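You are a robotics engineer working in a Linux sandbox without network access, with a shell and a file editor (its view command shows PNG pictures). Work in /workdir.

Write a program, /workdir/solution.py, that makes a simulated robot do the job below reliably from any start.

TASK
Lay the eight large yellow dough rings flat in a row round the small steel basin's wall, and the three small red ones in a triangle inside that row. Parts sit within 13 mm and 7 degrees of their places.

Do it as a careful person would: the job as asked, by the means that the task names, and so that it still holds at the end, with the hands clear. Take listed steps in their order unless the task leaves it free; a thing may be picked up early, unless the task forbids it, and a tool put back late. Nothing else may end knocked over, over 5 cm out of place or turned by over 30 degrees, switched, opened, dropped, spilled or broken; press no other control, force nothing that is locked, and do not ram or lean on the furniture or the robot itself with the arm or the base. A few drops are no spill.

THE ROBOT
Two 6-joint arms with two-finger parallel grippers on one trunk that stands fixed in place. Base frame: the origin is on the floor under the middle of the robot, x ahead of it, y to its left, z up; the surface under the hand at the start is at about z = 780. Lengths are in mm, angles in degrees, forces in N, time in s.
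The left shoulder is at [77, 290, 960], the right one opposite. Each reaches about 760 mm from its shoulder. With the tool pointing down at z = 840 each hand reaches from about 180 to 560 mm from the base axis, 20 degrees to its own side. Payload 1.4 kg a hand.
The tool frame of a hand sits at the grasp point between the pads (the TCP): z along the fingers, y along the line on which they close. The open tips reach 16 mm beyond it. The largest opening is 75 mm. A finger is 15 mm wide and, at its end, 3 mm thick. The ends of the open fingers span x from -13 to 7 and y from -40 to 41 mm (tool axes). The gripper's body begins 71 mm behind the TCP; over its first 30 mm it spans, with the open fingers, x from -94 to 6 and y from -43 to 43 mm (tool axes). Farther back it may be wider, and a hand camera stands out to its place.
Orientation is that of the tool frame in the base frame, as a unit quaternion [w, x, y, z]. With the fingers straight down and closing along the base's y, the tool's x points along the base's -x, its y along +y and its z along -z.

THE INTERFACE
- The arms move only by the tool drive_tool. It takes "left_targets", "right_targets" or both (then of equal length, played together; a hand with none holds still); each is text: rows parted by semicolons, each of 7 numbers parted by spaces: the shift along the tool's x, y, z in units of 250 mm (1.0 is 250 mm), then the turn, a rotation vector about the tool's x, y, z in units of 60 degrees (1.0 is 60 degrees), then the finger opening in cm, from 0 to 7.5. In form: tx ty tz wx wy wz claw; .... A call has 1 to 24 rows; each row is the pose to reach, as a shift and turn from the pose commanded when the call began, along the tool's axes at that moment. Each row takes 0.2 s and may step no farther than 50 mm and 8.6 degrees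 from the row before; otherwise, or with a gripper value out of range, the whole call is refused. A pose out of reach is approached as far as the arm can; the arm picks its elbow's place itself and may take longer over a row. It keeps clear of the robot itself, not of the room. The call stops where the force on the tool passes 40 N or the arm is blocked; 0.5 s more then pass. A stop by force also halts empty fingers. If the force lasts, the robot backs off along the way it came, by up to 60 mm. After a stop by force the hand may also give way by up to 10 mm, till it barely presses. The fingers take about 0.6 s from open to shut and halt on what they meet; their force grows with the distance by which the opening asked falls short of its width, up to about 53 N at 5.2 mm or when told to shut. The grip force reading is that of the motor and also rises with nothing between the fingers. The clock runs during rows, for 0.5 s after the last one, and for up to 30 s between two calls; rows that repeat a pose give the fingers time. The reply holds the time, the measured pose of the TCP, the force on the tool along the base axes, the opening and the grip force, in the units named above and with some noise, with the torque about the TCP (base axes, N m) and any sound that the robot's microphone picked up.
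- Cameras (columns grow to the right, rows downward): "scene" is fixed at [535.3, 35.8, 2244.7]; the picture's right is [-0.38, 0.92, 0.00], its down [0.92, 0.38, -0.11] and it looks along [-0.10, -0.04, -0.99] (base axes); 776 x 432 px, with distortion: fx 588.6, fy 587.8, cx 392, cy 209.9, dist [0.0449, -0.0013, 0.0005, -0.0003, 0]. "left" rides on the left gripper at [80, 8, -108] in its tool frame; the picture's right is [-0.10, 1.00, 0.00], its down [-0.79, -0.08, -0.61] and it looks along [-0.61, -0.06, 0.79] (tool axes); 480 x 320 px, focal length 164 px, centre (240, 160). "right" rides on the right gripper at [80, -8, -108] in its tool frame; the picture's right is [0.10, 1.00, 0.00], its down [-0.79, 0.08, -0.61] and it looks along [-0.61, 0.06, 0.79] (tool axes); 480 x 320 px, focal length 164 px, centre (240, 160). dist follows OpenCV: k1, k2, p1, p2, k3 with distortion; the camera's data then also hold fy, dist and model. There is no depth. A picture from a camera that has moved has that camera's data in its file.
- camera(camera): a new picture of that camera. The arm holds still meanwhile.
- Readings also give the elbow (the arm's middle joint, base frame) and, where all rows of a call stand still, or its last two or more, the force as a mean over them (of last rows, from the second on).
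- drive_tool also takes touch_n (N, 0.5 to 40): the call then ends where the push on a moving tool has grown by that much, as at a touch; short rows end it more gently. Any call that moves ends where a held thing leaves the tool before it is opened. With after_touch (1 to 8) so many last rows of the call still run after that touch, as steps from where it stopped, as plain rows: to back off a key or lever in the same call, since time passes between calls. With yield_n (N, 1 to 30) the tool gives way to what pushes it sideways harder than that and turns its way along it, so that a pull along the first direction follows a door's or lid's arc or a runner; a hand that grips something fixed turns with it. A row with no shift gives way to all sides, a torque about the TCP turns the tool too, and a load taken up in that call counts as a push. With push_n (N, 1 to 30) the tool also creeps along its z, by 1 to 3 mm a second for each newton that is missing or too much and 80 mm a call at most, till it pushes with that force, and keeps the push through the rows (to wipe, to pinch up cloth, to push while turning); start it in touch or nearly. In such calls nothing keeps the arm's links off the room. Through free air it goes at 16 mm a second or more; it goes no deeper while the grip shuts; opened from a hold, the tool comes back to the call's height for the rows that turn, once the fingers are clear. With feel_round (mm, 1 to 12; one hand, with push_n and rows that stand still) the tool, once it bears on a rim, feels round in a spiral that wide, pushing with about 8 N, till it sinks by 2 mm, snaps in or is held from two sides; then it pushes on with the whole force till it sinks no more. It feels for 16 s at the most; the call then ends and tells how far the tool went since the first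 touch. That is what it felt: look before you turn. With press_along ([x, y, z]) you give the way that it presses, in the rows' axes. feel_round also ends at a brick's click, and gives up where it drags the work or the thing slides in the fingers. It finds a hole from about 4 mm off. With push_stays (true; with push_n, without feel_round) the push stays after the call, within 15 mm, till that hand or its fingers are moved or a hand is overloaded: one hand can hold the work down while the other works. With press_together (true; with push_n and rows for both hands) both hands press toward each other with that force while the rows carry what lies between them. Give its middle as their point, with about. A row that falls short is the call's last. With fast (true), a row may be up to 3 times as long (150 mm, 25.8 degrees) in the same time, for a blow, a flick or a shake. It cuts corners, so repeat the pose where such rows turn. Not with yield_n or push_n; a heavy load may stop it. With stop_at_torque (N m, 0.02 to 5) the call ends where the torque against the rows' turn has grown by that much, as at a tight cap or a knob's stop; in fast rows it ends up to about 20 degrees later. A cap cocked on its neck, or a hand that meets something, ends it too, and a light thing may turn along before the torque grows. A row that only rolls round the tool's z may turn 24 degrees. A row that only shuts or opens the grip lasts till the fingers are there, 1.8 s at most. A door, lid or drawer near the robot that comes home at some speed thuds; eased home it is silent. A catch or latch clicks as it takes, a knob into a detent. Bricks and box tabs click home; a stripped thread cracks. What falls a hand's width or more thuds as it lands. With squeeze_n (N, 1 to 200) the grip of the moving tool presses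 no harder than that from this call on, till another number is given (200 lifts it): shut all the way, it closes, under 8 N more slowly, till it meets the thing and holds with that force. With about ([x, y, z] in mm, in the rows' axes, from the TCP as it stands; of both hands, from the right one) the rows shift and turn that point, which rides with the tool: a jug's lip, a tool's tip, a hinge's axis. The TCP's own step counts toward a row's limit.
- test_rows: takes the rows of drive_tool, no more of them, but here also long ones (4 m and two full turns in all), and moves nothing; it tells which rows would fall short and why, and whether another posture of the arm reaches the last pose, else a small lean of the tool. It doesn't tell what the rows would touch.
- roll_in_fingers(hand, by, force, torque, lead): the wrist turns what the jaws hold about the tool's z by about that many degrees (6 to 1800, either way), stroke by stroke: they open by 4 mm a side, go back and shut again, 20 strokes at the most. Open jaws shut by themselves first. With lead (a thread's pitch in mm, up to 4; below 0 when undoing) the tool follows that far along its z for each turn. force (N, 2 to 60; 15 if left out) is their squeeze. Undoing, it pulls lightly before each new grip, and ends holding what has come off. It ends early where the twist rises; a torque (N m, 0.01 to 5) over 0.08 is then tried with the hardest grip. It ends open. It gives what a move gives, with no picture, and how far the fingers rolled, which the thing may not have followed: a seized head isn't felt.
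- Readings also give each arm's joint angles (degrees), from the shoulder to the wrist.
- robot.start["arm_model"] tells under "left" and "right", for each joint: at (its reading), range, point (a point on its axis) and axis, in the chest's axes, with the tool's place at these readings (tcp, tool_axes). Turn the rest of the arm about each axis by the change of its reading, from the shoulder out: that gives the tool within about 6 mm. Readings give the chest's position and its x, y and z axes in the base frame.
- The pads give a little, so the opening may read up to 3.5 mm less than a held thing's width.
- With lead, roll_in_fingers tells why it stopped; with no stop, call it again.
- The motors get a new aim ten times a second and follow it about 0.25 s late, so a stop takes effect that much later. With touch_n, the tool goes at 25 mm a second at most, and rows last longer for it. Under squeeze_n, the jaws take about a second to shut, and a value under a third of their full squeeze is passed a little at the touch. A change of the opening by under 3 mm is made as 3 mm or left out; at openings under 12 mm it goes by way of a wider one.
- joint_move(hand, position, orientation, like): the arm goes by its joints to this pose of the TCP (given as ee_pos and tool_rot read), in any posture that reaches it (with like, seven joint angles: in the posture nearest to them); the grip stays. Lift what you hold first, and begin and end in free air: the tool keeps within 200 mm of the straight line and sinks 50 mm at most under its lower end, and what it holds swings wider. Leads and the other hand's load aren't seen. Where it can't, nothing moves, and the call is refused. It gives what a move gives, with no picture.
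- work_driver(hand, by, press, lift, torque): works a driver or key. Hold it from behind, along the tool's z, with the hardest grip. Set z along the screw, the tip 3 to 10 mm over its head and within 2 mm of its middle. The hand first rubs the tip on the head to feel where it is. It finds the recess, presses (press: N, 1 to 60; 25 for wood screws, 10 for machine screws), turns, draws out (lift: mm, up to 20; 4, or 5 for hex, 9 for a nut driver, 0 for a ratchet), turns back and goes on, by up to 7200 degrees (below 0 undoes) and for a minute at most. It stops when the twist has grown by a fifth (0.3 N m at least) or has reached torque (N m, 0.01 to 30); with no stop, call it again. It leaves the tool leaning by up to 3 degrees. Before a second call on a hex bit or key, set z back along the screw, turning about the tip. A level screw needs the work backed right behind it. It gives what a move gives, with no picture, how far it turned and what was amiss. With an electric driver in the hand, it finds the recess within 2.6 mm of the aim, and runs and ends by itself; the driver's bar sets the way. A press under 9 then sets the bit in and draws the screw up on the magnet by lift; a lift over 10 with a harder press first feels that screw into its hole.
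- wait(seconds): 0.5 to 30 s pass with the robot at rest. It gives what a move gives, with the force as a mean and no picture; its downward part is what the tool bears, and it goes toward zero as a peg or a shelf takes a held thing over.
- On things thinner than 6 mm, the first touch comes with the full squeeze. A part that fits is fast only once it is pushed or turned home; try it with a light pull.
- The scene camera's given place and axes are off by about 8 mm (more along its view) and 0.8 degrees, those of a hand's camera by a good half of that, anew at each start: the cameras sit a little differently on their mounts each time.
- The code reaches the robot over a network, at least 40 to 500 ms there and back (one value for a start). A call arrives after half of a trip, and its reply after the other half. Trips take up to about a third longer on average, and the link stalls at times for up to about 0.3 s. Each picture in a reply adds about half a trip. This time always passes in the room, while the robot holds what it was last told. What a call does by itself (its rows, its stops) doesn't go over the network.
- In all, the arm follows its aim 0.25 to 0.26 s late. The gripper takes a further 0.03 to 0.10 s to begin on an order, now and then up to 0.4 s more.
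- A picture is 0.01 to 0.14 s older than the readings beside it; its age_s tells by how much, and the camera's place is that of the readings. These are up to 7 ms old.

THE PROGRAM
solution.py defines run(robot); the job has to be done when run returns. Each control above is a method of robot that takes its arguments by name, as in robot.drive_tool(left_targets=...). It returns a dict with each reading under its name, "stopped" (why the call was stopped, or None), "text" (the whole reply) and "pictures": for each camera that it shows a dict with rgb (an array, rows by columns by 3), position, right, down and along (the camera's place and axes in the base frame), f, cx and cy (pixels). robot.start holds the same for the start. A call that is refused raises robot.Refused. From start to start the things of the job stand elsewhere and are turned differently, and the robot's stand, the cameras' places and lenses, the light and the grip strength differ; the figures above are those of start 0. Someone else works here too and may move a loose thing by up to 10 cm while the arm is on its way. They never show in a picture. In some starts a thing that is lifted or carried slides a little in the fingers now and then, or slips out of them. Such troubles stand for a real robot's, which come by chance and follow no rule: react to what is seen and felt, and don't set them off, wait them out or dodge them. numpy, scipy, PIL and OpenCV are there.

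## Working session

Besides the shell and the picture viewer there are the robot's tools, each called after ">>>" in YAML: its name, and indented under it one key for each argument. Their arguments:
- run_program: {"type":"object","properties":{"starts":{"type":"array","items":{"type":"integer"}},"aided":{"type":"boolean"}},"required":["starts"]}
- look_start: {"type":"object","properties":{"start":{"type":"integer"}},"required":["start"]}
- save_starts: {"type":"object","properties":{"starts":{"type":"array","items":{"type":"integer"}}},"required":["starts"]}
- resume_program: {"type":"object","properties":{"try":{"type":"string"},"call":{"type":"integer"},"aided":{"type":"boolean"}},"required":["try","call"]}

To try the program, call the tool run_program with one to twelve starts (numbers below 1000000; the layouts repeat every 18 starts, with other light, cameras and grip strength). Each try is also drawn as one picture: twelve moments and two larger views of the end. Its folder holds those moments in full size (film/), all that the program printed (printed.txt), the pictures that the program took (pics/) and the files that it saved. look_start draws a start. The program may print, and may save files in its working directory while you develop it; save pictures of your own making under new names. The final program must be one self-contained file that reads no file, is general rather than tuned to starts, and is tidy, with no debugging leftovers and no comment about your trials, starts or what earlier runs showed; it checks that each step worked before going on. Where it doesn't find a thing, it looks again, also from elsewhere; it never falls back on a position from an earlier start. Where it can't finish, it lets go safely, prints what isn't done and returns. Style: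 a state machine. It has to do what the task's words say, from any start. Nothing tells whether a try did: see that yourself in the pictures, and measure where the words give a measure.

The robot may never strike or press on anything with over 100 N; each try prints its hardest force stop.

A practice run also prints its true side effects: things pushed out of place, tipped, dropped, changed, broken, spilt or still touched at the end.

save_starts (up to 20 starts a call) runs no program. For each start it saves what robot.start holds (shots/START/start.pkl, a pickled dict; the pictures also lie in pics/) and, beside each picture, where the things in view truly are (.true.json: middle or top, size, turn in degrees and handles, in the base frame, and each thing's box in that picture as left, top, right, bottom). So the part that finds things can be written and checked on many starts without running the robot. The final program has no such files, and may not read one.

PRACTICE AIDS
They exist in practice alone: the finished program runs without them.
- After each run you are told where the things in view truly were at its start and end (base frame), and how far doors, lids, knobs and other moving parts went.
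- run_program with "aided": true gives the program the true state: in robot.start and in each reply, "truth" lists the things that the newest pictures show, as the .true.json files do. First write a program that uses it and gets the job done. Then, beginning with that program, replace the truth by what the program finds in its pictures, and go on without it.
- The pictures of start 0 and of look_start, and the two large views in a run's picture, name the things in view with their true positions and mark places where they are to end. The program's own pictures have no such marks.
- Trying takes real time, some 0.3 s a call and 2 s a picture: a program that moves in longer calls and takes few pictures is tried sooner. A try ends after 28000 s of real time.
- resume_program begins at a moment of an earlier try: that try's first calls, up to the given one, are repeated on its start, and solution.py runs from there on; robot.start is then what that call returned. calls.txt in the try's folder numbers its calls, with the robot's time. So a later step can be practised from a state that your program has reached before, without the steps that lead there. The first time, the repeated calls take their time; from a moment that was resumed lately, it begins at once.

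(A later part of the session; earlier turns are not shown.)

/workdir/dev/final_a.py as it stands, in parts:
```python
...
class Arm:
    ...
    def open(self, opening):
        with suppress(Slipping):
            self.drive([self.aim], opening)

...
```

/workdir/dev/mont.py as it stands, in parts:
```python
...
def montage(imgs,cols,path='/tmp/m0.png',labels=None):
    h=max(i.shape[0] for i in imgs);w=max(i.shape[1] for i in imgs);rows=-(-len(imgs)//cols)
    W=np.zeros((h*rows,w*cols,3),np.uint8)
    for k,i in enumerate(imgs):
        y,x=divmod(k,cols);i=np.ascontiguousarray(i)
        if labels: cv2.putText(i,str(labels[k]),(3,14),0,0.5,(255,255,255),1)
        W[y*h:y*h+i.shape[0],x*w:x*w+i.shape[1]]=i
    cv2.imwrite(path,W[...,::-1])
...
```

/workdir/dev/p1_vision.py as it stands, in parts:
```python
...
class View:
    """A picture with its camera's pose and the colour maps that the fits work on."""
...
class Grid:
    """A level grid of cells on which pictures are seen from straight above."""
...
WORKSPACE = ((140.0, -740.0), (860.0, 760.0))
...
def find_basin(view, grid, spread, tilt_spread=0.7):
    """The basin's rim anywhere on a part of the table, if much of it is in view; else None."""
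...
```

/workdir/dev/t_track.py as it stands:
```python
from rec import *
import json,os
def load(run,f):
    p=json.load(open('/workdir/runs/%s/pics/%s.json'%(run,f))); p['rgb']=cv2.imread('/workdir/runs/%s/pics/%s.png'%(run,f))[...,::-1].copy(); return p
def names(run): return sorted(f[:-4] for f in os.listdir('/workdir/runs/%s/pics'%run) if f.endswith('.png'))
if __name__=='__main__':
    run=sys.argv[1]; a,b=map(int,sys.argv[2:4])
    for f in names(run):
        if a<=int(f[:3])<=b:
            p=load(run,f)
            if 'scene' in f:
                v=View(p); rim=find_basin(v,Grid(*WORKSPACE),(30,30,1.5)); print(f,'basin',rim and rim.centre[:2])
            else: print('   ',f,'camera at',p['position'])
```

View /tmp/m0.png

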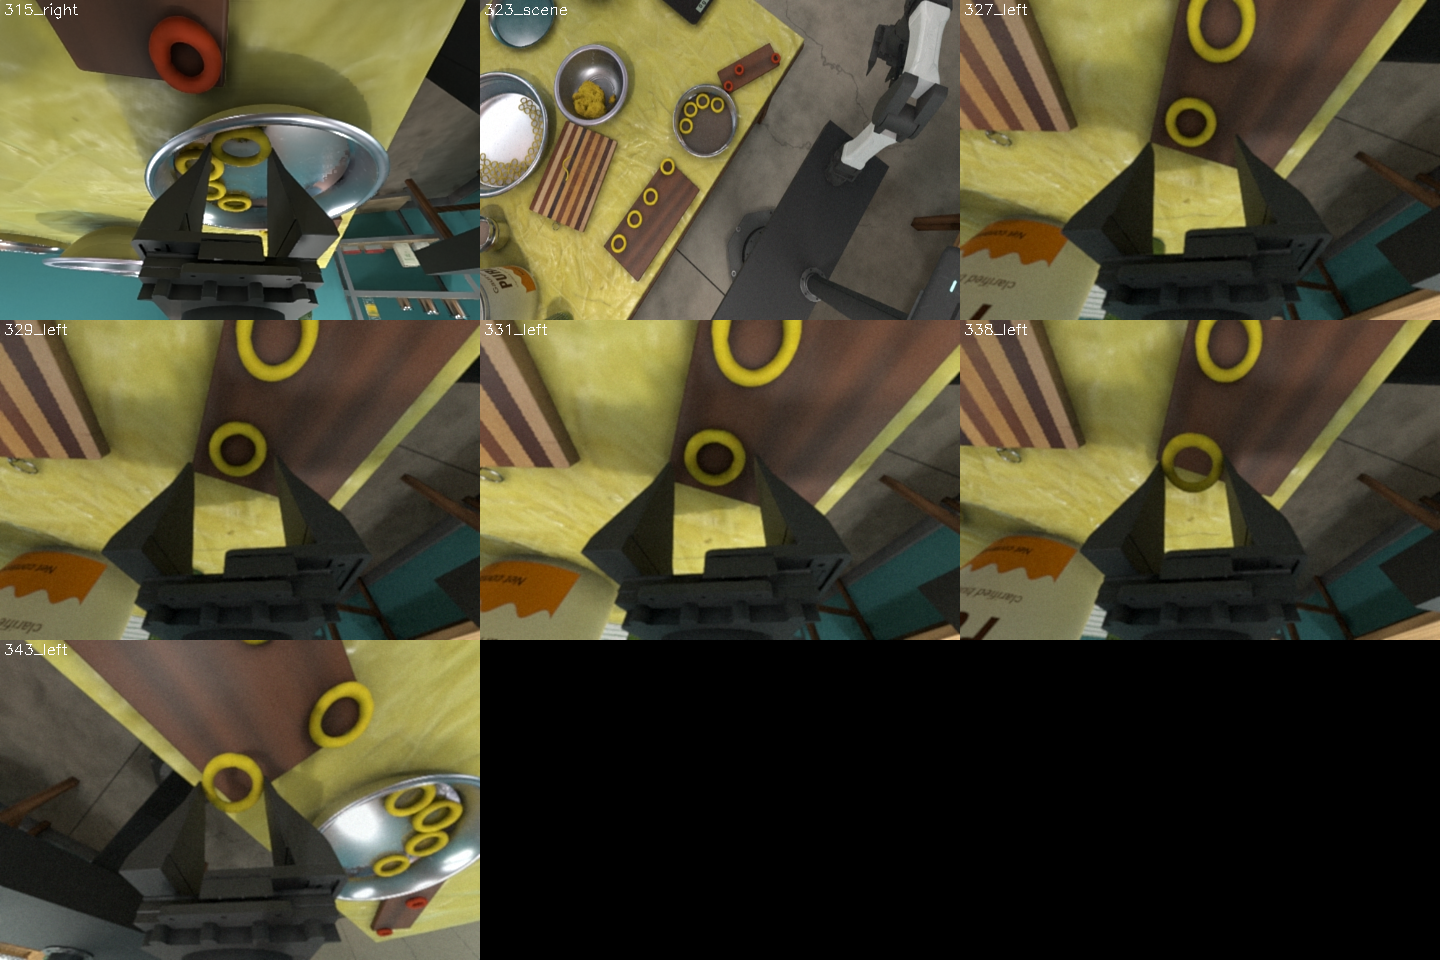

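```bash
cd /workdir/dev && export OMP_NUM_THREADS=1 && cat >> t_track.py <<'E'
def bycall(run):
    cams=[l.split() for l in open('/workdir/runs/%s/calls.txt'%run) if 'camera' in l]
    N=[f for f in names(run) if not f.startswith('000')]
    assert len(N)==len(cams),(len(N),len(cams))
    return {int(c[0]):(f,float(c[1])) for c,f in zip(cams,N)}
E
python - <<'E'
from t_track import *
run='054_start1011'; M=bycall(run)
for c,(f,t) in M.items():
    if 160<t<230:
        p=load(run,f)
        if 'scene' in f: print(c,t,f,find_basin(View(p),Grid(*WORKSPACE),(30,30,1.5)).centre[:2])
        else: print(c,t,f,p['position'])
run='054_start1017'; M=bycall(run)
sel=[c for c in M if 315<=c<=357]
montage([cv2.resize(load(run,M[c][0])['rgb'],(480,320)) for c in sel[:9]],3,labels=['%d %s'%(c,M[c][0]) for c in sel])
for c in sel: print(c,M[c],load(run,M[c][0])['position'])
E
```

```text
82 167.8 104_right [208.2, 40.4, 958.1]
84 172.7 106_right [425.4, -176.7, 956.5]
88 182.8 111_right [410.4, 45.3, 946.2]
90 185.1 114_right [409.3, 45.1, 922.0]
92 187.4 116_right [412.1, 42.6, 910.9]
99 202.5 124_scene [ 493.  -219.9]
104 218.2 130_right [255.3, 126.4, 974.9]
106 220.2 132_right [257.6, 121.5, 950.4]
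108 222.5 134_right [258.8, 122.6, 937.7]
315 ('355_scene', 580.7) [271.3, 81.5, 1911.3]
319 ('359_right', 594.6) [375.3, -18.2, 936.1]
321 ('361_right', 596.6) [377.1, -14.0, 910.7]
323 ('363_right', 598.6) [376.5, -14.0, 896.5]
336 ('377_right', 617.5) [393.3, -1.3, 930.7]
342 ('383_scene', 629.1) [271.3, 81.5, 1911.3]
346 ('387_right', 642.3) [376.3, -17.7, 935.4]
348 ('389_right', 644.5) [375.1, -15.0, 910.8]
350 ('391_right', 646.3) [375.9, -13.8, 896.5]
357 ('398_right', 654.6) [378.8, -15.4, 937.0]
```

View /tmp/m0.png

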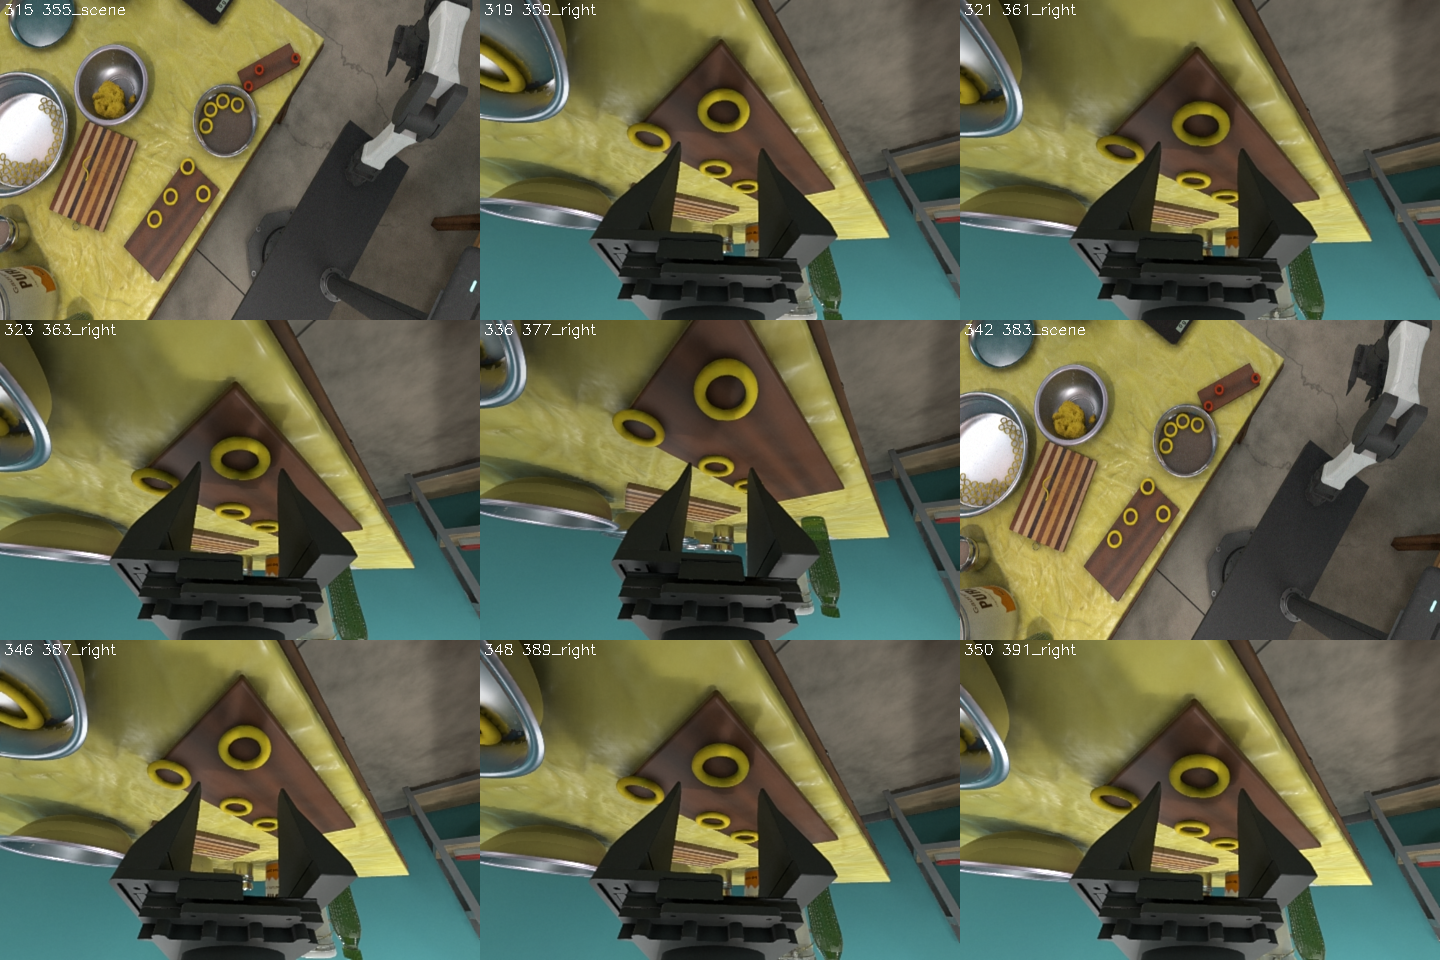

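```bash
cd /workdir/runs && grep -H "cut short" 04[4-9]_*/printed.txt | cut -c1-150; cd ../dev; python - <<'E'
import pickle,glob
for f in sorted(glob.glob('/workdir/runs/049_*/log.pkl')):
    st,log=pickle.load(open(f,'rb'))
    hits=[(i,[l for l in r['text'].split('\n') if 'reach' in l or 'short' in l][0][:200]) for i,(n,k,r) in enumerate(log) if 'out of reach' in r.get('text','') or 'short' in r.get('text','')]
    print(f[14:26],len(hits),hits[:3])
E
```

```text
045_start241/printed.txt:grasp was cut short: the hand fell short of its goal
047_start251/printed.txt:carry was cut short: stopped in row 13 (right hand): the arm was blocked (hand on something outside); the commanded pose is n
047_start259/printed.txt:grasp was cut short: the hand fell short of its goal
047_start262/printed.txt:grasp was cut short: the hand fell short of its goal
047_start262/printed.txt:carry was cut short: the hand fell short of its goal
047_start262/printed.txt:carry was cut short: the hand fell short of its goal
048_start702/printed.txt:grasp was cut short: the hand fell short of its goal
048_start704/printed.txt:carry was cut short: the hand fell short of its goal
048_start710/printed.txt:grasp was cut short: stopped in row 1 (right hand): the force on the tool passed its limit at 40 N (the readings are from aft
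049_start712 0 []
049_start713 0 []
049_start714 0 []
049_start715 0 []
049_start716 0 []
049_start717 0 []
049_start718 0 []
049_start719 0 []
049_start720 0 []
049_start723 0 []
049_start724 0 []
049_start727 0 []
```

```bash
cd /workdir/runs && for r in 048_start702 048_start704; do grep -n -B8 -A3 "== RECOVER" $r/dbg.txt | grep -v "in basin\|table \[" | cut -c1-170 | head -14; done; cd ../dev; cat show.py
```

```text
295-== GRASP t=544 call=276
296-  low 26 miss [-1.6 -0.6  1.1] d [ 0.1  1.5 -0.1] tilt 3 dir 74 q 0.88 guess tilt 0 dir 0 true d [-0.4  0.9  0. ] tilt 0
297-  low 13 miss [-1.3 -0.6  1.3] d [-0.2  0.3 -0.1] tilt 3 dir 66 q 0.85 guess tilt 0 dir 0 true d [-0.4  0.9  0. ] tilt 0
298-  STOPPED drive_tool stopped in row 7 (right hand): the force on the tool changed by as much as was asked; the 
299-    stop at 3.5
300-  down [-0.  -0.2 -3.5] True bend 31
301-    fingers 55.9 -> 55.9 / 0.1
302-    fingers 69.4 -> 69.1 / 0.1
303:== RECOVER t=556 call=285
304-== SURVEY t=557 call=286
122-  low 26 miss [-0.4 -0.9  0.4] d [-1.6 -0.8  2.7] tilt 14 dir 112 q 0.93 guess tilt 0 dir 0 true d [-0.2  0.5  0. ] tilt 0
123-  low 13 miss [ 1.1  0.8 -1.1] d [ 0.2 -0.8 -1.2] tilt 6 dir 166 q 0.92 guess tilt 0 dir 0 true d [-0.2  0.5  0. ] tilt 0
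124-  down [ 0.2  1.8 -2.6] True bend 26
125-    fingers 55.9 -> 56.3 / 0.0
126-    fingers 54.2 -> 53.4 / 0.9
127-    fingers 51.3 -> 50.5 / 0.7
128-  held [-1.   0.  12.7] [35.  0.] -> d [-0.8 -0.8  1.3] [-5.1 -9.6] q 0.91 sq 0.7 w 50.5 exp tilt 1 true d [-4.7 -2.7  3.7] tilt 1
129-== CARRY t=283 call=154
130:== RECOVER t=287 call=155
131-== CARRY t=289 call=156
132-  drop wrist [  -9.2   32.6 -110.1] closing vs radial -85 back vs inward 5 ring tilt 0 clear wall 97.3 rings 20.7
133-  held [-1.   0.  12.7] [35.  0.] -> d [-0.3 -0.4  1.5] [-32.5  -3.7] q 0.87 sq 0.9 w 50.5 exp tilt 3 true d [-4.2 -2.5  4.5] tilt 29
import pickle,numpy as np,sys
from scipy.spatial.transform import Rotation as Ro
np.set_printoptions(precision=1,suppress=True,linewidth=220)
def show(run,a,b):
    st,log=pickle.load(open('../runs/%s/log.pkl'%run,'rb'))
    for i in range(a,b):
        n,k,r=log[i]
        if n!='drive_tool': print(i,n,k.get('camera',k.get('hand'))); continue
        s='left' if 'left_targets' in k else 'right'
        rows=np.array([x.split() for x in k[s+'_targets'].split(';')],float); R=Ro.from_quat(np.roll(r[s+'_tool_rot'],-1)).as_matrix()
        print(i,s[0],len(rows),R@rows[-1,:3]*250,'w%.1f'%(rows[-1,6]*10),r[s+'_ee_pos'],r[s+'_wrist_force'],np.delete(r[s+'_joint angles'],2),r[s+'_gripper_width'],r[s+'_gripper_force'],(r['stopped'] or '')[:16],(r['stopped'] or '')[30:55],[l for l in r['text'].split('\n') if not l.startswith(('left','right','clock','chest','stopped'))])
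if __name__=='__main__': show(sys.argv[1],int(sys.argv[2]),int(sys.argv[3]))
```

```bash
cd /workdir/dev && python show.py 048_start702 280 288 | cut -c1-420; python show.py 048_start704 150 158 | cut -c1-420; python - <<'E'
import pickle
st,log=pickle.load(open('/workdir/runs/048_start702/log.pkl','rb'))
print(st['arm_model']['right']['range'])
E
```

```text
280 r 3 [-0.9  2.1 -1.3] w69.4 [365.8, 135.2, 824.1] [-1.3, -2.4, 1.0] [  59.7   60.2   50.1   65.6   90.8 -107.9] 69.1 0.1   []
281 r 9 [  1.2  -0.8 -15.7] w69.4 [366.3, 135.9, 819.4] [-0.9, -0.6, -0.2] [  59.7   60.3   51.1   64.2   90.9 -107.9] 69.1 0.2 stopped in row 7  the force on the tool ch []
282 r 1 [0. 0. 0.] w55.9 [368.5, 139.2, 829.2] [-1.9, -2.8, 0.5] [  59.6   60.2   49.1   65.6   90.8 -107.9] 55.9 0.1   []
283 r 1 [0. 0. 0.] w69.4 [367.9, 138.3, 828.9] [-2.5, -4.4, 0.2] [  59.6   60.2   49.1   65.8   90.8 -107.9] 69.1 0.1   []
284 r 6 [ 1.3  1.8 74.9] w69.4 [371.3, 141.4, 895.1] [-2.6, -4.6, -1.7] [  59.5   59.2   36.3   77.7   90.8 -108.1] 69.1 0.0   []
285 r 4 [0. 0. 0.] w69.4 [371.4, 141.4, 895.2] [-3.1, -3.4, -2.1] [  59.5   59.2   36.2   77.7   90.8 -108.1] 69.1 0.0   []
286 r 24 [-160.8  195.4  134.4] w69.4 [211.5, -61.3, 997.5] [1.6, 3.2, 1.1] [58.5 14.5 84.7 83.6 89.2 -9. ] 69.1 0.0   []
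287 r 6 [-13.7 -14.1   8.8] w69.4 [199.7, -76.6, 1005.5] [1.4, 1.9, 2.1] [57.8 11.1 87.3 85.  89.2 -1.5] 69.1 0.0   []
150 r 1 [0. 0. 0.] w54.2 [438.6, 131.6, 810.3] [2.0, 1.1, 0.0] [ 36.1  69.7  46.9  53.8  56.9 109.7] 53.4 0.9   []
151 r 1 [0. 0. 0.] w51.3 [439.1, 131.3, 810.3] [2.2, 1.9, -0.3] [ 36.1  69.7  46.8  53.8  56.9 109.7] 50.5 0.7   []
152 r 6 [ 2.4  1.4 69.1] w50.5 [440.6, 131.4, 860.8] [-0.3, -1.1, -2.6] [ 36.   66.4  41.8  61.7  56.8 109.6] 50.5 0.7   []
153 camera right
154 r 16 [  28.6 -257.3   36.3] w50.5 [565.9, -87.9, 836.2] [5.4, 1.4, -0.4] [ 12.9  73.7  25.5  80.3  71.1 107.9] 50.5 1.0   []
155 r 6 [-0.4 -0.5 27. ] w50.5 [566.3, -88.4, 868.0] [-4.4, -0.4, -1.7] [ 12.9  64.3  37.3  73.9  71.2 107.8] 50.5 1.2   []
156 r 15 [-222.2  158.6   24.7] w50.5 [426.5, 131.2, 840.8] [-5.4, -4.2, -0.3] [ 37.   67.5  43.2  62.6  57.7 110.5] 50.5 0.9   []
157 camera right
[[-148.0, 173.0], [-88.0, 118.0], [0.0, 0.0], [2.0, 175.0], [-88.0, 88.0], [2.0, 178.0], [-118.0, 118.0]]
```

>>> run_program:
  starts: [1020,1021,1022,1023,1024,1025,1026,1027,1028,1034,1035,1038]

```text
start 1020: the program ran to its end; ended at 1429 s after 671 calls; force stops 0; side effects: none; picture: runs/055_start1020/film.png
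truly, at the start (base frame, mm): small steel basin middle [577.0, -163.0, 799.0], turned -91.0 degrees; large yellow dough ring middle [468.0, 343.0, 797.0], turned -69.0 degrees; large yellow dough ring middle [473.0, 224.0, 797.0], turned -136.0 degrees; large yellow dough ring middle [486.0, 142.0, 797.0], turned 99.0 degrees; large yellow dough ring middle [458.0, 38.0, 797.0], turned -157.0 degrees; large yellow dough ring middle [594.0, 313.0, 797.0], turned -155.0 degrees; large yellow dough ring middle [563.0, 222.0, 797.0], turned -165.0 degrees; large yellow dough ring middle [581.0, 130.0, 797.0], turned 119.0 degrees; large yellow dough ring middle [549.0, 26.0, 797.0], turned 62.0 degrees; small red dough ring middle [468.0, -379.0, 797.0], turned 4.0 degrees; small red dough ring middle [522.0, -527.0, 797.0], turned 15.0 degrees; small red dough ring middle [549.0, -396.0, 797.0], turned -6.0 degrees; bottle cap middle [560.0, 592.0, 1028.0], turned -90.0 degrees; green water bottle middle [560.0, 592.0, 907.0], turned -90.0 degrees; wide pastry board middle [517.0, 179.0, 786.0], turned -90.0 degrees; narrow pastry board middle [512.0, -460.0, 786.0], turned -87.0 degrees
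truly, at the end (base frame, mm): small steel basin middle [578.0, -160.0, 799.0], turned -88.0 degrees; large yellow dough ring middle [565.0, -87.0, 789.0], turned -98.0 degrees; large yellow dough ring middle [623.0, -98.0, 789.0], turned 20.0 degrees; large yellow dough ring middle [632.0, -205.0, 789.0], turned -177.0 degrees; large yellow dough ring middle [653.0, -149.0, 789.0], turned -177.0 degrees; large yellow dough ring middle [530.0, -220.0, 789.0], turned -62.0 degrees; large yellow dough ring middle [583.0, -235.0, 789.0], turned -179.0 degrees; large yellow dough ring middle [503.0, -173.0, 789.0], turned 64.0 degrees; large yellow dough ring middle [516.0, -116.0, 789.0], turned 171.0 degrees; small red dough ring middle [603.0, -162.0, 789.0], turned -67.0 degrees; small red dough ring middle [566.0, -139.0, 789.0], turned -143.0 degrees; small red dough ring middle [567.0, -179.0, 789.0], turned -59.0 degrees; bottle cap middle [560.0, 592.0, 1028.0], turned -90.0 degrees; green water bottle middle [560.0, 592.0, 907.0], turned -90.0 degrees
truly, parts that move: hanging ring turns from -1 (shut) to 100 (open) degrees: -0.4 at the start, -0.4 to -0.4 on the way, -0.4 at the end
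All rings lie in their places.

start 1021: the program ran to its end; ended at 744 s after 391 calls; force stops 0; side effects: none; picture: runs/055_start1021/film.png
truly, at the start (base frame, mm): small steel basin middle [398.0, -1.0, 799.0], turned 91.0 degrees; large yellow dough ring middle [305.0, 456.0, 797.0], turned 91.0 degrees; large yellow dough ring middle [297.0, 370.0, 797.0], turned 66.0 degrees; large yellow dough ring middle [345.0, 289.0, 797.0], turned -158.0 degrees; large yellow dough ring middle [349.0, 200.0, 797.0], turned 15.0 degrees; large yellow dough ring middle [397.0, 497.0, 797.0], turned -47.0 degrees; large yellow dough ring middle [445.0, 384.0, 797.0], turned -50.0 degrees; large yellow dough ring middle [454.0, 294.0, 797.0], turned -167.0 degrees; large yellow dough ring middle [467.0, 212.0, 797.0], turned 82.0 degrees; small red dough ring middle [415.0, -195.0, 793.0], turned 146.0 degrees; small red dough ring middle [400.0, -262.0, 793.0], turned 152.0 degrees; small red dough ring middle [362.0, -327.0, 797.0], turned 157.0 degrees; wide pastry board middle [382.0, 332.0, 786.0], turned -85.0 degrees; narrow pastry board middle [343.0, -269.0, 786.0], turned -105.0 degrees
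truly, at the end (base frame, mm): small steel basin middle [398.0, -2.0, 799.0], turned 91.0 degrees; large yellow dough ring middle [401.0, 74.0, 789.0], turned 2.0 degrees; large yellow dough ring middle [445.0, -53.0, 789.0], turned -22.0 degrees; large yellow dough ring middle [469.0, -1.0, 789.0], turned -134.0 degrees; large yellow dough ring middle [452.0, 52.0, 789.0], turned -118.0 degrees; large yellow dough ring middle [323.0, 0.0, 789.0], turned -24.0 degrees; large yellow dough ring middle [346.0, 51.0, 789.0], turned -44.0 degrees; large yellow dough ring middle [346.0, -53.0, 789.0], turned -130.0 degrees; large yellow dough ring middle [395.0, -78.0, 789.0], turned 118.0 degrees; small red dough ring middle [383.0, -24.0, 789.0], turned -163.0 degrees; small red dough ring middle [386.0, 22.0, 789.0], turned -97.0 degrees; small red dough ring middle [423.0, -5.0, 789.0], turned 163.0 degrees; bottle cap middle [410.0, 742.0, 1028.0], turned -90.0 degrees; green water bottle middle [410.0, 742.0, 907.0], turned -90.0 degrees; wide pastry board middle [382.0, 333.0, 786.0], turned -86.0 degrees; narrow pastry board middle [342.0, -271.0, 786.0], turned -105.0 degrees
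truly, parts that move: hanging ring turns from -1 (shut) to 100 (open) degrees: -0.4 at the start, -0.4 to -0.4 on the way, -0.4 at the end; kitchen scale tare button slides from 0 (shut) to 2 (open) mm: -0 at the start, -0 to -0 on the way, -0 at the end
All rings lie in their places.

start 1022: the program ran to its end; ended at 879 s after 490 calls; force stops 0; side effects: none; picture: runs/055_start1022/film.png
truly, at the start (base frame, mm): small steel basin middle [449.0, -52.0, 799.0], turned 88.0 degrees; large yellow dough ring middle [302.0, 459.0, 792.0], turned -30.0 degrees; large yellow dough ring middle [344.0, 331.0, 797.0], turned -135.0 degrees; large yellow dough ring middle [348.0, 247.0, 797.0], turned -162.0 degrees; large yellow dough ring middle [346.0, 158.0, 797.0], turned 11.0 degrees; large yellow dough ring middle [459.0, 453.0, 794.0], turned 80.0 degrees; large yellow dough ring middle [467.0, 330.0, 797.0], turned -36.0 degrees; large yellow dough ring middle [435.0, 244.0, 797.0], turned -12.0 degrees; large yellow dough ring middle [434.0, 161.0, 797.0], turned -73.0 degrees; small red dough ring middle [414.0, -281.0, 797.0], turned -25.0 degrees; small red dough ring middle [303.0, -401.0, 793.0], turned 121.0 degrees; small red dough ring middle [399.0, -455.0, 794.0], turned 40.0 degrees; wide pastry board middle [389.0, 287.0, 786.0], turned -89.0 degrees; narrow pastry board middle [359.0, -380.0, 786.0], turned -99.0 degrees
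truly, at the end (base frame, mm): small steel basin middle [446.0, -49.0, 799.0], turned 89.0 degrees; large yellow dough ring middle [396.0, -107.0, 789.0], turned -160.0 degrees; large yellow dough ring middle [498.0, 4.0, 789.0], turned -103.0 degrees; large yellow dough ring middle [447.0, 27.0, 789.0], turned 113.0 degrees; large yellow dough ring middle [522.0, -52.0, 789.0], turned -14.0 degrees; large yellow dough ring middle [393.0, 4.0, 789.0], turned 35.0 degrees; large yellow dough ring middle [372.0, -57.0, 789.0], turned 168.0 degrees; large yellow dough ring middle [447.0, -124.0, 789.0], turned -31.0 degrees; large yellow dough ring middle [500.0, -102.0, 789.0], turned -141.0 degrees; small red dough ring middle [472.0, -48.0, 789.0], turned -164.0 degrees; small red dough ring middle [435.0, -70.0, 789.0], turned -108.0 degrees; small red dough ring middle [435.0, -30.0, 789.0], turned -178.0 degrees; bottle cap middle [410.0, 692.0, 1028.0], turned -90.0 degrees; green water bottle middle [410.0, 692.0, 907.0], turned -90.0 degrees; narrow pastry board middle [359.0, -380.0, 786.0], turned -99.0 degrees; wide pastry board middle [389.0, 287.0, 786.0], turned -89.0 degrees
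truly, parts that move: hanging ring turns from -1 (shut) to 100 (open) degrees: -0.4 at the start, -0.4 to -0.4 on the way, -0.4 at the end; kitchen scale tare button slides from 0 (shut) to 2 (open) mm: -0 at the start, -0 to -0 on the way, -0 at the end
All rings lie in their places.

start 1023: the program ran to its end; ended at 1080 s after 476 calls; force stops 0; side effects: none; picture: runs/055_start1023/film.png
truly, at the start (base frame, mm): small steel basin middle [497.0, -150.0, 799.0], turned 8.0 degrees; large yellow dough ring middle [353.0, 360.0, 792.0], turned 175.0 degrees; large yellow dough ring middle [384.0, 223.0, 797.0], turned -136.0 degrees; large yellow dough ring middle [386.0, 138.0, 797.0], turned -163.0 degrees; large yellow dough ring middle [382.0, 50.0, 797.0], turned 10.0 degrees; large yellow dough ring middle [497.0, 322.0, 797.0], turned -138.0 degrees; large yellow dough ring middle [481.0, 208.0, 797.0], turned 85.0 degrees; large yellow dough ring middle [473.0, 134.0, 797.0], turned -13.0 degrees; large yellow dough ring middle [470.0, 51.0, 797.0], turned -75.0 degrees; small red dough ring middle [447.0, -326.0, 797.0], turned -81.0 degrees; small red dough ring middle [458.0, -476.0, 797.0], turned 23.0 degrees; small red dough ring middle [410.0, -547.0, 793.0], turned -78.0 degrees; bottle cap middle [460.0, 592.0, 1028.0], turned -90.0 degrees; green water bottle middle [460.0, 592.0, 907.0], turned -90.0 degrees; narrow pastry board middle [446.0, -429.0, 786.0], turned -84.0 degrees; wide pastry board middle [428.0, 178.0, 786.0], turned -90.0 degrees
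truly, at the end (base frame, mm): small steel basin middle [498.0, -145.0, 799.0], turned 7.0 degrees; large yellow dough ring middle [494.0, -69.0, 789.0], turned 21.0 degrees; large yellow dough ring middle [500.0, -221.0, 789.0], turned 135.0 degrees; large yellow dough ring middle [551.0, -90.0, 789.0], turned -147.0 degrees; large yellow dough ring middle [570.0, -145.0, 789.0], turned 51.0 degrees; large yellow dough ring middle [422.0, -145.0, 789.0], turned -81.0 degrees; large yellow dough ring middle [445.0, -198.0, 789.0], turned -41.0 degrees; large yellow dough ring middle [443.0, -92.0, 789.0], turned 95.0 degrees; large yellow dough ring middle [548.0, -196.0, 789.0], turned 177.0 degrees; small red dough ring middle [483.0, -170.0, 789.0], turned -87.0 degrees; small red dough ring middle [519.0, -145.0, 789.0], turned 71.0 degrees; small red dough ring middle [484.0, -120.0, 789.0], turned -1.0 degrees; bottle cap middle [460.0, 592.0, 1028.0], turned -90.0 degrees; green water bottle middle [460.0, 592.0, 907.0], turned -90.0 degrees; narrow pastry board middle [446.0, -430.0, 786.0], turned -84.0 degrees
truly, parts that move: hanging ring turns from -1 (shut) to 100 (open) degrees: -0.4 at the start, -0.4 to -0.4 on the way, -0.4 at the end; kitchen scale tare button slides from 0 (shut) to 2 (open) mm: -0 at the start, -0 to -0 on the way, -0 at the end
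All rings lie in their places.

start 1024: the program ran to its end; ended at 856 s after 448 calls; force stops 0; side effects: none; picture: runs/055_start1024/film.png
truly, at the start (base frame, mm): small steel basin middle [460.0, -150.0, 799.0], turned -90.0 degrees; large yellow dough ring middle [375.0, 333.0, 797.0], turned -21.0 degrees; large yellow dough ring middle [332.0, 220.0, 795.0], turned -113.0 degrees; large yellow dough ring middle [379.0, 135.0, 797.0], turned -163.0 degrees; large yellow dough ring middle [376.0, 46.0, 797.0], turned 10.0 degrees; large yellow dough ring middle [464.0, 361.0, 793.0], turned -47.0 degrees; large yellow dough ring middle [502.0, 271.0, 797.0], turned 143.0 degrees; large yellow dough ring middle [466.0, 131.0, 797.0], turned -13.0 degrees; large yellow dough ring middle [496.0, 15.0, 795.0], turned -4.0 degrees; small red dough ring middle [442.0, -320.0, 797.0], turned 104.0 degrees; small red dough ring middle [351.0, -454.0, 792.0], turned 163.0 degrees; small red dough ring middle [375.0, -556.0, 792.0], turned -58.0 degrees; bottle cap middle [460.0, 592.0, 1028.0], turned -90.0 degrees; green water bottle middle [460.0, 592.0, 907.0], turned -90.0 degrees; wide pastry board middle [420.0, 175.0, 786.0], turned -90.0 degrees; narrow pastry board middle [405.0, -425.0, 786.0], turned -90.0 degrees
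truly, at the end (base frame, mm): small steel basin middle [458.0, -149.0, 799.0], turned -91.0 degrees; large yellow dough ring middle [403.0, -96.0, 789.0], turned -70.0 degrees; large yellow dough ring middle [456.0, -225.0, 789.0], turned -4.0 degrees; large yellow dough ring middle [507.0, -204.0, 789.0], turned 9.0 degrees; large yellow dough ring middle [533.0, -147.0, 789.0], turned 52.0 degrees; large yellow dough ring middle [456.0, -72.0, 789.0], turned 151.0 degrees; large yellow dough ring middle [384.0, -144.0, 789.0], turned -40.0 degrees; large yellow dough ring middle [404.0, -202.0, 789.0], turned 129.0 degrees; large yellow dough ring middle [512.0, -98.0, 789.0], turned 108.0 degrees; small red dough ring middle [482.0, -148.0, 789.0], turned 58.0 degrees; small red dough ring middle [444.0, -170.0, 789.0], turned 9.0 degrees; small red dough ring middle [446.0, -125.0, 789.0], turned -36.0 degrees; bottle cap middle [460.0, 592.0, 1028.0], turned -90.0 degrees; green water bottle middle [460.0, 592.0, 907.0], turned -90.0 degrees; narrow pastry board middle [405.0, -427.0, 786.0], turned -90.0 degrees
truly, parts that move: kitchen scale tare button slides from 0 (shut) to 2 (open) mm: -0 at the start, -0 to -0 on the way, -0 at the end; hanging ring turns from -1 (shut) to 100 (open) degrees: -0.4 at the start, -0.4 to -0.4 on the way, -0.4 at the end
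All rings lie in their places.

start 1025: the program ran to its end; ended at 742 s after 413 calls; force stops 0; side effects: none; picture: runs/055_start1025/film.png
truly, at the start (base frame, mm): small steel basin middle [360.0, -150.0, 799.0], turned -90.0 degrees; large yellow dough ring middle [283.0, 325.0, 797.0], turned 177.0 degrees; large yellow dough ring middle [244.0, 215.0, 797.0], turned 86.0 degrees; large yellow dough ring middle [231.0, 127.0, 795.0], turned -43.0 degrees; large yellow dough ring middle [276.0, 46.0, 797.0], turned 10.0 degrees; large yellow dough ring middle [382.0, 358.0, 793.0], turned 63.0 degrees; large yellow dough ring middle [366.0, 218.0, 797.0], turned -165.0 degrees; large yellow dough ring middle [366.0, 131.0, 797.0], turned -13.0 degrees; large yellow dough ring middle [384.0, 22.0, 797.0], turned -125.0 degrees; small red dough ring middle [280.0, -359.0, 793.0], turned 37.0 degrees; small red dough ring middle [360.0, -456.0, 797.0], turned -111.0 degrees; small red dough ring middle [348.0, -519.0, 797.0], turned -71.0 degrees; wide pastry board middle [320.0, 175.0, 786.0], turned -90.0 degrees; narrow pastry board middle [320.0, -474.0, 786.0], turned -94.0 degrees
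truly, at the end (base frame, mm): small steel basin middle [356.0, -152.0, 799.0], turned -92.0 degrees; large yellow dough ring middle [304.0, -100.0, 789.0], turned -179.0 degrees; large yellow dough ring middle [283.0, -152.0, 789.0], turned 86.0 degrees; large yellow dough ring middle [304.0, -207.0, 789.0], turned 43.0 degrees; large yellow dough ring middle [432.0, -157.0, 789.0], turned -134.0 degrees; large yellow dough ring middle [413.0, -100.0, 789.0], turned 1.0 degrees; large yellow dough ring middle [361.0, -77.0, 789.0], turned 104.0 degrees; large yellow dough ring middle [353.0, -228.0, 789.0], turned 112.0 degrees; large yellow dough ring middle [408.0, -208.0, 789.0], turned 5.0 degrees; small red dough ring middle [343.0, -130.0, 789.0], turned -45.0 degrees; small red dough ring middle [342.0, -174.0, 789.0], turned -76.0 degrees; small red dough ring middle [382.0, -153.0, 789.0], turned -102.0 degrees; bottle cap middle [360.0, 592.0, 1028.0], turned -90.0 degrees; green water bottle middle [360.0, 592.0, 907.0], turned -90.0 degrees; narrow pastry board middle [320.0, -474.0, 786.0], turned -94.0 degrees; pail handle middle [486.0, 752.0, 982.0], turned to -0.0 degrees (shut 0.0, open 200.0)
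truly, parts that move: pail handle turns from 0 (shut) to 200 (open) degrees: -0 at the start, -0 to -0 on the way, -0 at the end; hanging ring turns from -1 (shut) to 100 (open) degrees: -0.4 at the start, -0.4 to -0.4 on the way, -0.4 at the end; kitchen scale tare button slides from 0 (shut) to 2 (open) mm: -0 at the start, -0 to -0 on the way, -0 at the end
All rings lie in their places.

start 1026: the program ran to its end; ended at 1257 s after 626 calls; force stops 0; side effects: none; picture: runs/055_start1026/film.png
truly, at the start (base frame, mm): small steel basin middle [547.0, -106.0, 799.0], turned -87.0 degrees; large yellow dough ring middle [404.0, 393.0, 797.0], turned 47.0 degrees; large yellow dough ring middle [343.0, 293.0, 794.0], turned 155.0 degrees; large yellow dough ring middle [331.0, 205.0, 794.0], turned 128.0 degrees; large yellow dough ring middle [371.0, 97.0, 797.0], turned 178.0 degrees; large yellow dough ring middle [487.0, 358.0, 797.0], turned 84.0 degrees; large yellow dough ring middle [507.0, 264.0, 797.0], turned -55.0 degrees; large yellow dough ring middle [466.0, 185.0, 797.0], turned -21.0 degrees; large yellow dough ring middle [452.0, 103.0, 797.0], turned -82.0 degrees; small red dough ring middle [390.0, -306.0, 797.0], turned -104.0 degrees; small red dough ring middle [430.0, -397.0, 797.0], turned -13.0 degrees; small red dough ring middle [349.0, -483.0, 797.0], turned -48.0 degrees; wide pastry board middle [426.0, 235.0, 786.0], turned -98.0 degrees; narrow pastry board middle [397.0, -422.0, 786.0], turned -98.0 degrees
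truly, at the end (base frame, mm): small steel basin middle [525.0, -124.0, 799.0], turned -88.0 degrees; large yellow dough ring middle [518.0, -49.0, 789.0], turned 153.0 degrees; large yellow dough ring middle [468.0, -74.0, 789.0], turned 179.0 degrees; large yellow dough ring middle [577.0, -180.0, 789.0], turned -71.0 degrees; large yellow dough ring middle [595.0, -126.0, 789.0], turned -137.0 degrees; large yellow dough ring middle [575.0, -75.0, 789.0], turned -32.0 degrees; large yellow dough ring middle [474.0, -179.0, 789.0], turned 162.0 degrees; large yellow dough ring middle [523.0, -200.0, 789.0], turned -38.0 degrees; large yellow dough ring middle [455.0, -126.0, 789.0], turned 123.0 degrees; small red dough ring middle [515.0, -102.0, 789.0], turned 165.0 degrees; small red dough ring middle [514.0, -146.0, 789.0], turned 20.0 degrees; small red dough ring middle [547.0, -124.0, 789.0], turned 95.0 degrees; bottle cap middle [460.0, 642.0, 1028.0], turned -90.0 degrees; narrow pastry board middle [397.0, -421.0, 786.0], turned -98.0 degrees; green water bottle middle [460.0, 642.0, 907.0], turned -90.0 degrees
truly, parts that move: kitchen scale tare button slides from 0 (shut) to 2 (open) mm: -0 at the start, -0 to -0 on the way, -0 at the end; hanging ring turns from -1 (shut) to 100 (open) degrees: -0.4 at the start, -0.4 to -0.4 on the way, -0.4 at the end
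A yellow ring seems to have left the fingers.
All rings lie in their places.

start 1027: the program ran to its end; ended at 1274 s after 568 calls; force stops 0; side effects: none; picture: runs/055_start1027/film.png
truly, at the start (base frame, mm): small steel basin middle [638.0, -56.0, 799.0], turned -88.0 degrees; large yellow dough ring middle [479.0, 403.0, 797.0], turned -171.0 degrees; large yellow dough ring middle [476.0, 320.0, 797.0], turned -136.0 degrees; large yellow dough ring middle [479.0, 235.0, 797.0], turned -163.0 degrees; large yellow dough ring middle [436.0, 90.0, 792.0], turned -100.0 degrees; large yellow dough ring middle [572.0, 440.0, 797.0], turned -93.0 degrees; large yellow dough ring middle [566.0, 318.0, 797.0], turned -165.0 degrees; large yellow dough ring middle [566.0, 231.0, 797.0], turned -12.0 degrees; large yellow dough ring middle [564.0, 148.0, 797.0], turned -74.0 degrees; small red dough ring middle [479.0, -324.0, 793.0], turned 20.0 degrees; small red dough ring middle [563.0, -361.0, 797.0], turned 174.0 degrees; small red dough ring middle [560.0, -448.0, 797.0], turned -63.0 degrees; narrow pastry board middle [534.0, -348.0, 786.0], turned -87.0 degrees; bottle cap middle [560.0, 692.0, 1028.0], turned -90.0 degrees; wide pastry board middle [520.0, 275.0, 786.0], turned -90.0 degrees; green water bottle middle [560.0, 692.0, 907.0], turned -90.0 degrees
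truly, at the end (base frame, mm): small steel basin middle [639.0, -56.0, 799.0], turned -88.0 degrees; large yellow dough ring middle [642.0, -133.0, 789.0], turned -90.0 degrees; large yellow dough ring middle [636.0, 20.0, 789.0], turned 173.0 degrees; large yellow dough ring middle [694.0, -108.0, 789.0], turned 150.0 degrees; large yellow dough ring middle [716.0, -54.0, 789.0], turned -14.0 degrees; large yellow dough ring middle [565.0, -59.0, 789.0], turned -68.0 degrees; large yellow dough ring middle [693.0, -3.0, 789.0], turned 110.0 degrees; large yellow dough ring middle [588.0, -112.0, 789.0], turned -65.0 degrees; large yellow dough ring middle [587.0, -1.0, 789.0], turned -77.0 degrees; small red dough ring middle [623.0, -37.0, 789.0], turned 109.0 degrees; small red dough ring middle [666.0, -59.0, 789.0], turned -139.0 degrees; small red dough ring middle [623.0, -80.0, 789.0], turned 126.0 degrees
truly, parts that move: kitchen scale tare button slides from 0 (shut) to 2 (open) mm: -0 at the start, -0 to -0 on the way, -0 at the end; hanging ring turns from -1 (shut) to 100 (open) degrees: -0.4 at the start, -0.4 to -0.4 on the way, -0.4 at the end
All rings lie in their places.

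start 1028: the program ran to its end; ended at 1025 s after 554 calls; force stops 0; side effects: none; picture: runs/055_start1028/film.png
truly, at the start (base frame, mm): small steel basin middle [559.0, -148.0, 799.0], turned -3.0 degrees; large yellow dough ring middle [383.0, 325.0, 793.0], turned 58.0 degrees; large yellow dough ring middle [430.0, 225.0, 797.0], turned -138.0 degrees; large yellow dough ring middle [429.0, 141.0, 797.0], turned -166.0 degrees; large yellow dough ring middle [422.0, 52.0, 797.0], turned 7.0 degrees; large yellow dough ring middle [516.0, 352.0, 796.0], turned -15.0 degrees; large yellow dough ring middle [562.0, 233.0, 795.0], turned -57.0 degrees; large yellow dough ring middle [516.0, 133.0, 797.0], turned -15.0 degrees; large yellow dough ring middle [518.0, 29.0, 797.0], turned -87.0 degrees; small red dough ring middle [486.0, -545.0, 793.0], turned -68.0 degrees; small red dough ring middle [497.0, -394.0, 797.0], turned 107.0 degrees; small red dough ring middle [466.0, -475.0, 797.0], turned 108.0 degrees; bottle cap middle [510.0, 592.0, 1028.0], turned -90.0 degrees; green water bottle middle [510.0, 592.0, 907.0], turned -90.0 degrees; wide pastry board middle [472.0, 179.0, 786.0], turned -93.0 degrees; narrow pastry board middle [471.0, -420.0, 786.0], turned -87.0 degrees
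truly, at the end (base frame, mm): small steel basin middle [562.0, -151.0, 799.0], turned -3.0 degrees; large yellow dough ring middle [514.0, -94.0, 789.0], turned 67.0 degrees; large yellow dough ring middle [554.0, -227.0, 789.0], turned 179.0 degrees; large yellow dough ring middle [619.0, -101.0, 789.0], turned 121.0 degrees; large yellow dough ring middle [637.0, -154.0, 789.0], turned 6.0 degrees; large yellow dough ring middle [564.0, -76.0, 789.0], turned -170.0 degrees; large yellow dough ring middle [491.0, -144.0, 789.0], turned 31.0 degrees; large yellow dough ring middle [505.0, -200.0, 789.0], turned -113.0 degrees; large yellow dough ring middle [608.0, -206.0, 789.0], turned -99.0 degrees; small red dough ring middle [554.0, -132.0, 789.0], turned -77.0 degrees; small red dough ring middle [587.0, -149.0, 789.0], turned 57.0 degrees; small red dough ring middle [545.0, -174.0, 789.0], turned -120.0 degrees; narrow pastry board middle [471.0, -420.0, 786.0], turned -87.0 degrees
truly, parts that move: hanging ring turns from -1 (shut) to 100 (open) degrees: -0.4 at the start, -0.4 to -0.4 on the way, -0.4 at the end; kitchen scale tare button slides from 0 (shut) to 2 (open) mm: -0 at the start, -0 to -0 on the way, -0 at the end
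All rings lie in their places.

start 1034: the program ran to its end; ended at 1112 s after 590 calls; force stops 0; side effects: none; picture: runs/055_start1034/film.png
truly, at the start (base frame, mm): small steel basin middle [565.0, -131.0, 799.0], turned -88.0 degrees; large yellow dough ring middle [387.0, 348.0, 797.0], turned 178.0 degrees; large yellow dough ring middle [397.0, 245.0, 797.0], turned 164.0 degrees; large yellow dough ring middle [417.0, 147.0, 797.0], turned -65.0 degrees; large yellow dough ring middle [407.0, 54.0, 797.0], turned 14.0 degrees; large yellow dough ring middle [548.0, 350.0, 796.0], turned -90.0 degrees; large yellow dough ring middle [545.0, 251.0, 797.0], turned 0.0 degrees; large yellow dough ring middle [552.0, 140.0, 797.0], turned 14.0 degrees; large yellow dough ring middle [520.0, 43.0, 797.0], turned -74.0 degrees; small red dough ring middle [407.0, -335.0, 797.0], turned 137.0 degrees; small red dough ring middle [451.0, -397.0, 797.0], turned 81.0 degrees; small red dough ring middle [467.0, -552.0, 794.0], turned 120.0 degrees; bottle cap middle [510.0, 592.0, 1028.0], turned -90.0 degrees; green water bottle middle [510.0, 592.0, 907.0], turned -90.0 degrees; wide pastry board middle [470.0, 199.0, 786.0], turned -87.0 degrees; narrow pastry board middle [450.0, -427.0, 786.0], turned -83.0 degrees
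truly, at the end (base frame, mm): small steel basin middle [567.0, -132.0, 799.0], turned -90.0 degrees; large yellow dough ring middle [564.0, -61.0, 789.0], turned -112.0 degrees; large yellow dough ring middle [560.0, -209.0, 789.0], turned -79.0 degrees; large yellow dough ring middle [616.0, -191.0, 789.0], turned -121.0 degrees; large yellow dough ring middle [643.0, -133.0, 789.0], turned -9.0 degrees; large yellow dough ring middle [493.0, -132.0, 789.0], turned 140.0 degrees; large yellow dough ring middle [510.0, -184.0, 789.0], turned -57.0 degrees; large yellow dough ring middle [511.0, -82.0, 789.0], turned -31.0 degrees; large yellow dough ring middle [620.0, -84.0, 789.0], turned 29.0 degrees; small red dough ring middle [591.0, -132.0, 789.0], turned 134.0 degrees; small red dough ring middle [554.0, -156.0, 789.0], turned 140.0 degrees; small red dough ring middle [557.0, -114.0, 789.0], turned -76.0 degrees; green water bottle middle [510.0, 592.0, 907.0], turned -90.0 degrees; narrow pastry board middle [452.0, -432.0, 786.0], turned -81.0 degrees
truly, parts that move: hanging ring turns from -1 (shut) to 100 (open) degrees: -0.4 at the start, -0.4 to -0.4 on the way, -0.4 at the end; kitchen scale tare button slides from 0 (shut) to 2 (open) mm: -0 at the start, -0 to -0 on the way, -0 at the end
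All rings lie in their places.

start 1035: the program ran to its end; ended at 1216 s after 618 calls; force stops 0; side effects: none; picture: runs/055_start1035/film.png
truly, at the start (base frame, mm): small steel basin middle [552.0, -143.0, 799.0], turned -89.0 degrees; large yellow dough ring middle [463.0, 355.0, 797.0], turned -160.0 degrees; large yellow dough ring middle [464.0, 231.0, 797.0], turned -137.0 degrees; large yellow dough ring middle [465.0, 147.0, 797.0], turned -164.0 degrees; large yellow dough ring middle [474.0, 34.0, 797.0], turned 93.0 degrees; large yellow dough ring middle [553.0, 315.0, 797.0], turned 90.0 degrees; large yellow dough ring middle [554.0, 227.0, 797.0], turned -166.0 degrees; large yellow dough ring middle [552.0, 141.0, 797.0], turned -14.0 degrees; large yellow dough ring middle [561.0, 30.0, 797.0], turned 168.0 degrees; small red dough ring middle [539.0, -323.0, 797.0], turned 155.0 degrees; small red dough ring middle [539.0, -396.0, 797.0], turned -74.0 degrees; small red dough ring middle [446.0, -516.0, 797.0], turned -39.0 degrees; bottle cap middle [560.0, 592.0, 1028.0], turned -90.0 degrees; green water bottle middle [560.0, 592.0, 907.0], turned -90.0 degrees; narrow pastry board middle [514.0, -425.0, 786.0], turned -117.0 degrees; wide pastry board middle [507.0, 186.0, 786.0], turned -91.0 degrees
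truly, at the end (base frame, mm): small steel basin middle [523.0, -152.0, 799.0], turned -89.0 degrees; large yellow dough ring middle [524.0, -227.0, 789.0], turned -37.0 degrees; large yellow dough ring middle [576.0, -204.0, 789.0], turned 121.0 degrees; large yellow dough ring middle [577.0, -101.0, 789.0], turned -85.0 degrees; large yellow dough ring middle [598.0, -153.0, 789.0], turned 88.0 degrees; large yellow dough ring middle [527.0, -78.0, 789.0], turned 127.0 degrees; large yellow dough ring middle [472.0, -205.0, 789.0], turned 177.0 degrees; large yellow dough ring middle [470.0, -99.0, 789.0], turned -25.0 degrees; large yellow dough ring middle [451.0, -152.0, 789.0], turned 139.0 degrees; small red dough ring middle [548.0, -152.0, 789.0], turned -158.0 degrees; small red dough ring middle [512.0, -131.0, 789.0], turned 124.0 degrees; small red dough ring middle [510.0, -176.0, 789.0], turned -4.0 degrees; bottle cap middle [560.0, 592.0, 1028.0], turned -90.0 degrees
truly, parts that move: hanging ring turns from -1 (shut) to 100 (open) degrees: -0.4 at the start, -0.4 to -0.4 on the way, -0.4 at the end; kitchen scale tare button slides from 0 (shut) to 2 (open) mm: -0 at the start, -0 to -0 on the way, -0 at the end
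A yellow ring seems to have left the fingers.
All rings lie in their places.

start 1038: the program ran to its end; ended at 1440 s after 753 calls; force stops 0; side effects: none; picture: runs/055_start1038/film.png
truly, at the start (base frame, mm): small steel basin middle [577.0, -163.0, 799.0], turned -91.0 degrees; large yellow dough ring middle [468.0, 343.0, 797.0], turned -69.0 degrees; large yellow dough ring middle [473.0, 224.0, 797.0], turned -136.0 degrees; large yellow dough ring middle [486.0, 142.0, 797.0], turned 99.0 degrees; large yellow dough ring middle [458.0, 38.0, 797.0], turned -157.0 degrees; large yellow dough ring middle [594.0, 313.0, 797.0], turned -155.0 degrees; large yellow dough ring middle [563.0, 222.0, 797.0], turned -165.0 degrees; large yellow dough ring middle [581.0, 130.0, 797.0], turned 119.0 degrees; large yellow dough ring middle [549.0, 26.0, 797.0], turned 62.0 degrees; small red dough ring middle [468.0, -379.0, 797.0], turned 4.0 degrees; small red dough ring middle [522.0, -527.0, 797.0], turned 15.0 degrees; small red dough ring middle [549.0, -396.0, 797.0], turned -6.0 degrees; bottle cap middle [560.0, 592.0, 1028.0], turned -90.0 degrees; green water bottle middle [560.0, 592.0, 907.0], turned -90.0 degrees; wide pastry board middle [517.0, 179.0, 786.0], turned -90.0 degrees; narrow pastry board middle [512.0, -460.0, 786.0], turned -87.0 degrees
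truly, at the end (base frame, mm): small steel basin middle [580.0, -161.0, 799.0], turned -59.0 degrees; large yellow dough ring middle [620.0, -221.0, 789.0], turned -125.0 degrees; large yellow dough ring middle [593.0, -86.0, 789.0], turned -14.0 degrees; large yellow dough ring middle [651.0, -176.0, 789.0], turned 133.0 degrees; large yellow dough ring middle [641.0, -118.0, 789.0], turned -156.0 degrees; large yellow dough ring middle [540.0, -97.0, 789.0], turned 103.0 degrees; large yellow dough ring middle [561.0, -232.0, 789.0], turned -155.0 degrees; large yellow dough ring middle [517.0, -198.0, 789.0], turned -47.0 degrees; large yellow dough ring middle [506.0, -143.0, 789.0], turned -38.0 degrees; small red dough ring middle [600.0, -167.0, 789.0], turned 87.0 degrees; small red dough ring middle [575.0, -132.0, 789.0], turned -38.0 degrees; small red dough ring middle [561.0, -177.0, 789.0], turned 58.0 degrees; green water bottle middle [560.0, 592.0, 907.0], turned -90.0 degrees
truly, parts that move: kitchen scale tare button slides from 0 (shut) to 2 (open) mm: -0 at the start, -0 to -0 on the way, -0 at the end; hanging ring turns from -1 (shut) to 100 (open) degrees: -0.4 at the start, -0.4 to -0.4 on the way, -0.4 at the end
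A yellow ring seems to have left the fingers.
A yellow ring seems to have left the fingers.
A yellow ring seems to have left the fingers.
All rings lie in their places.
```

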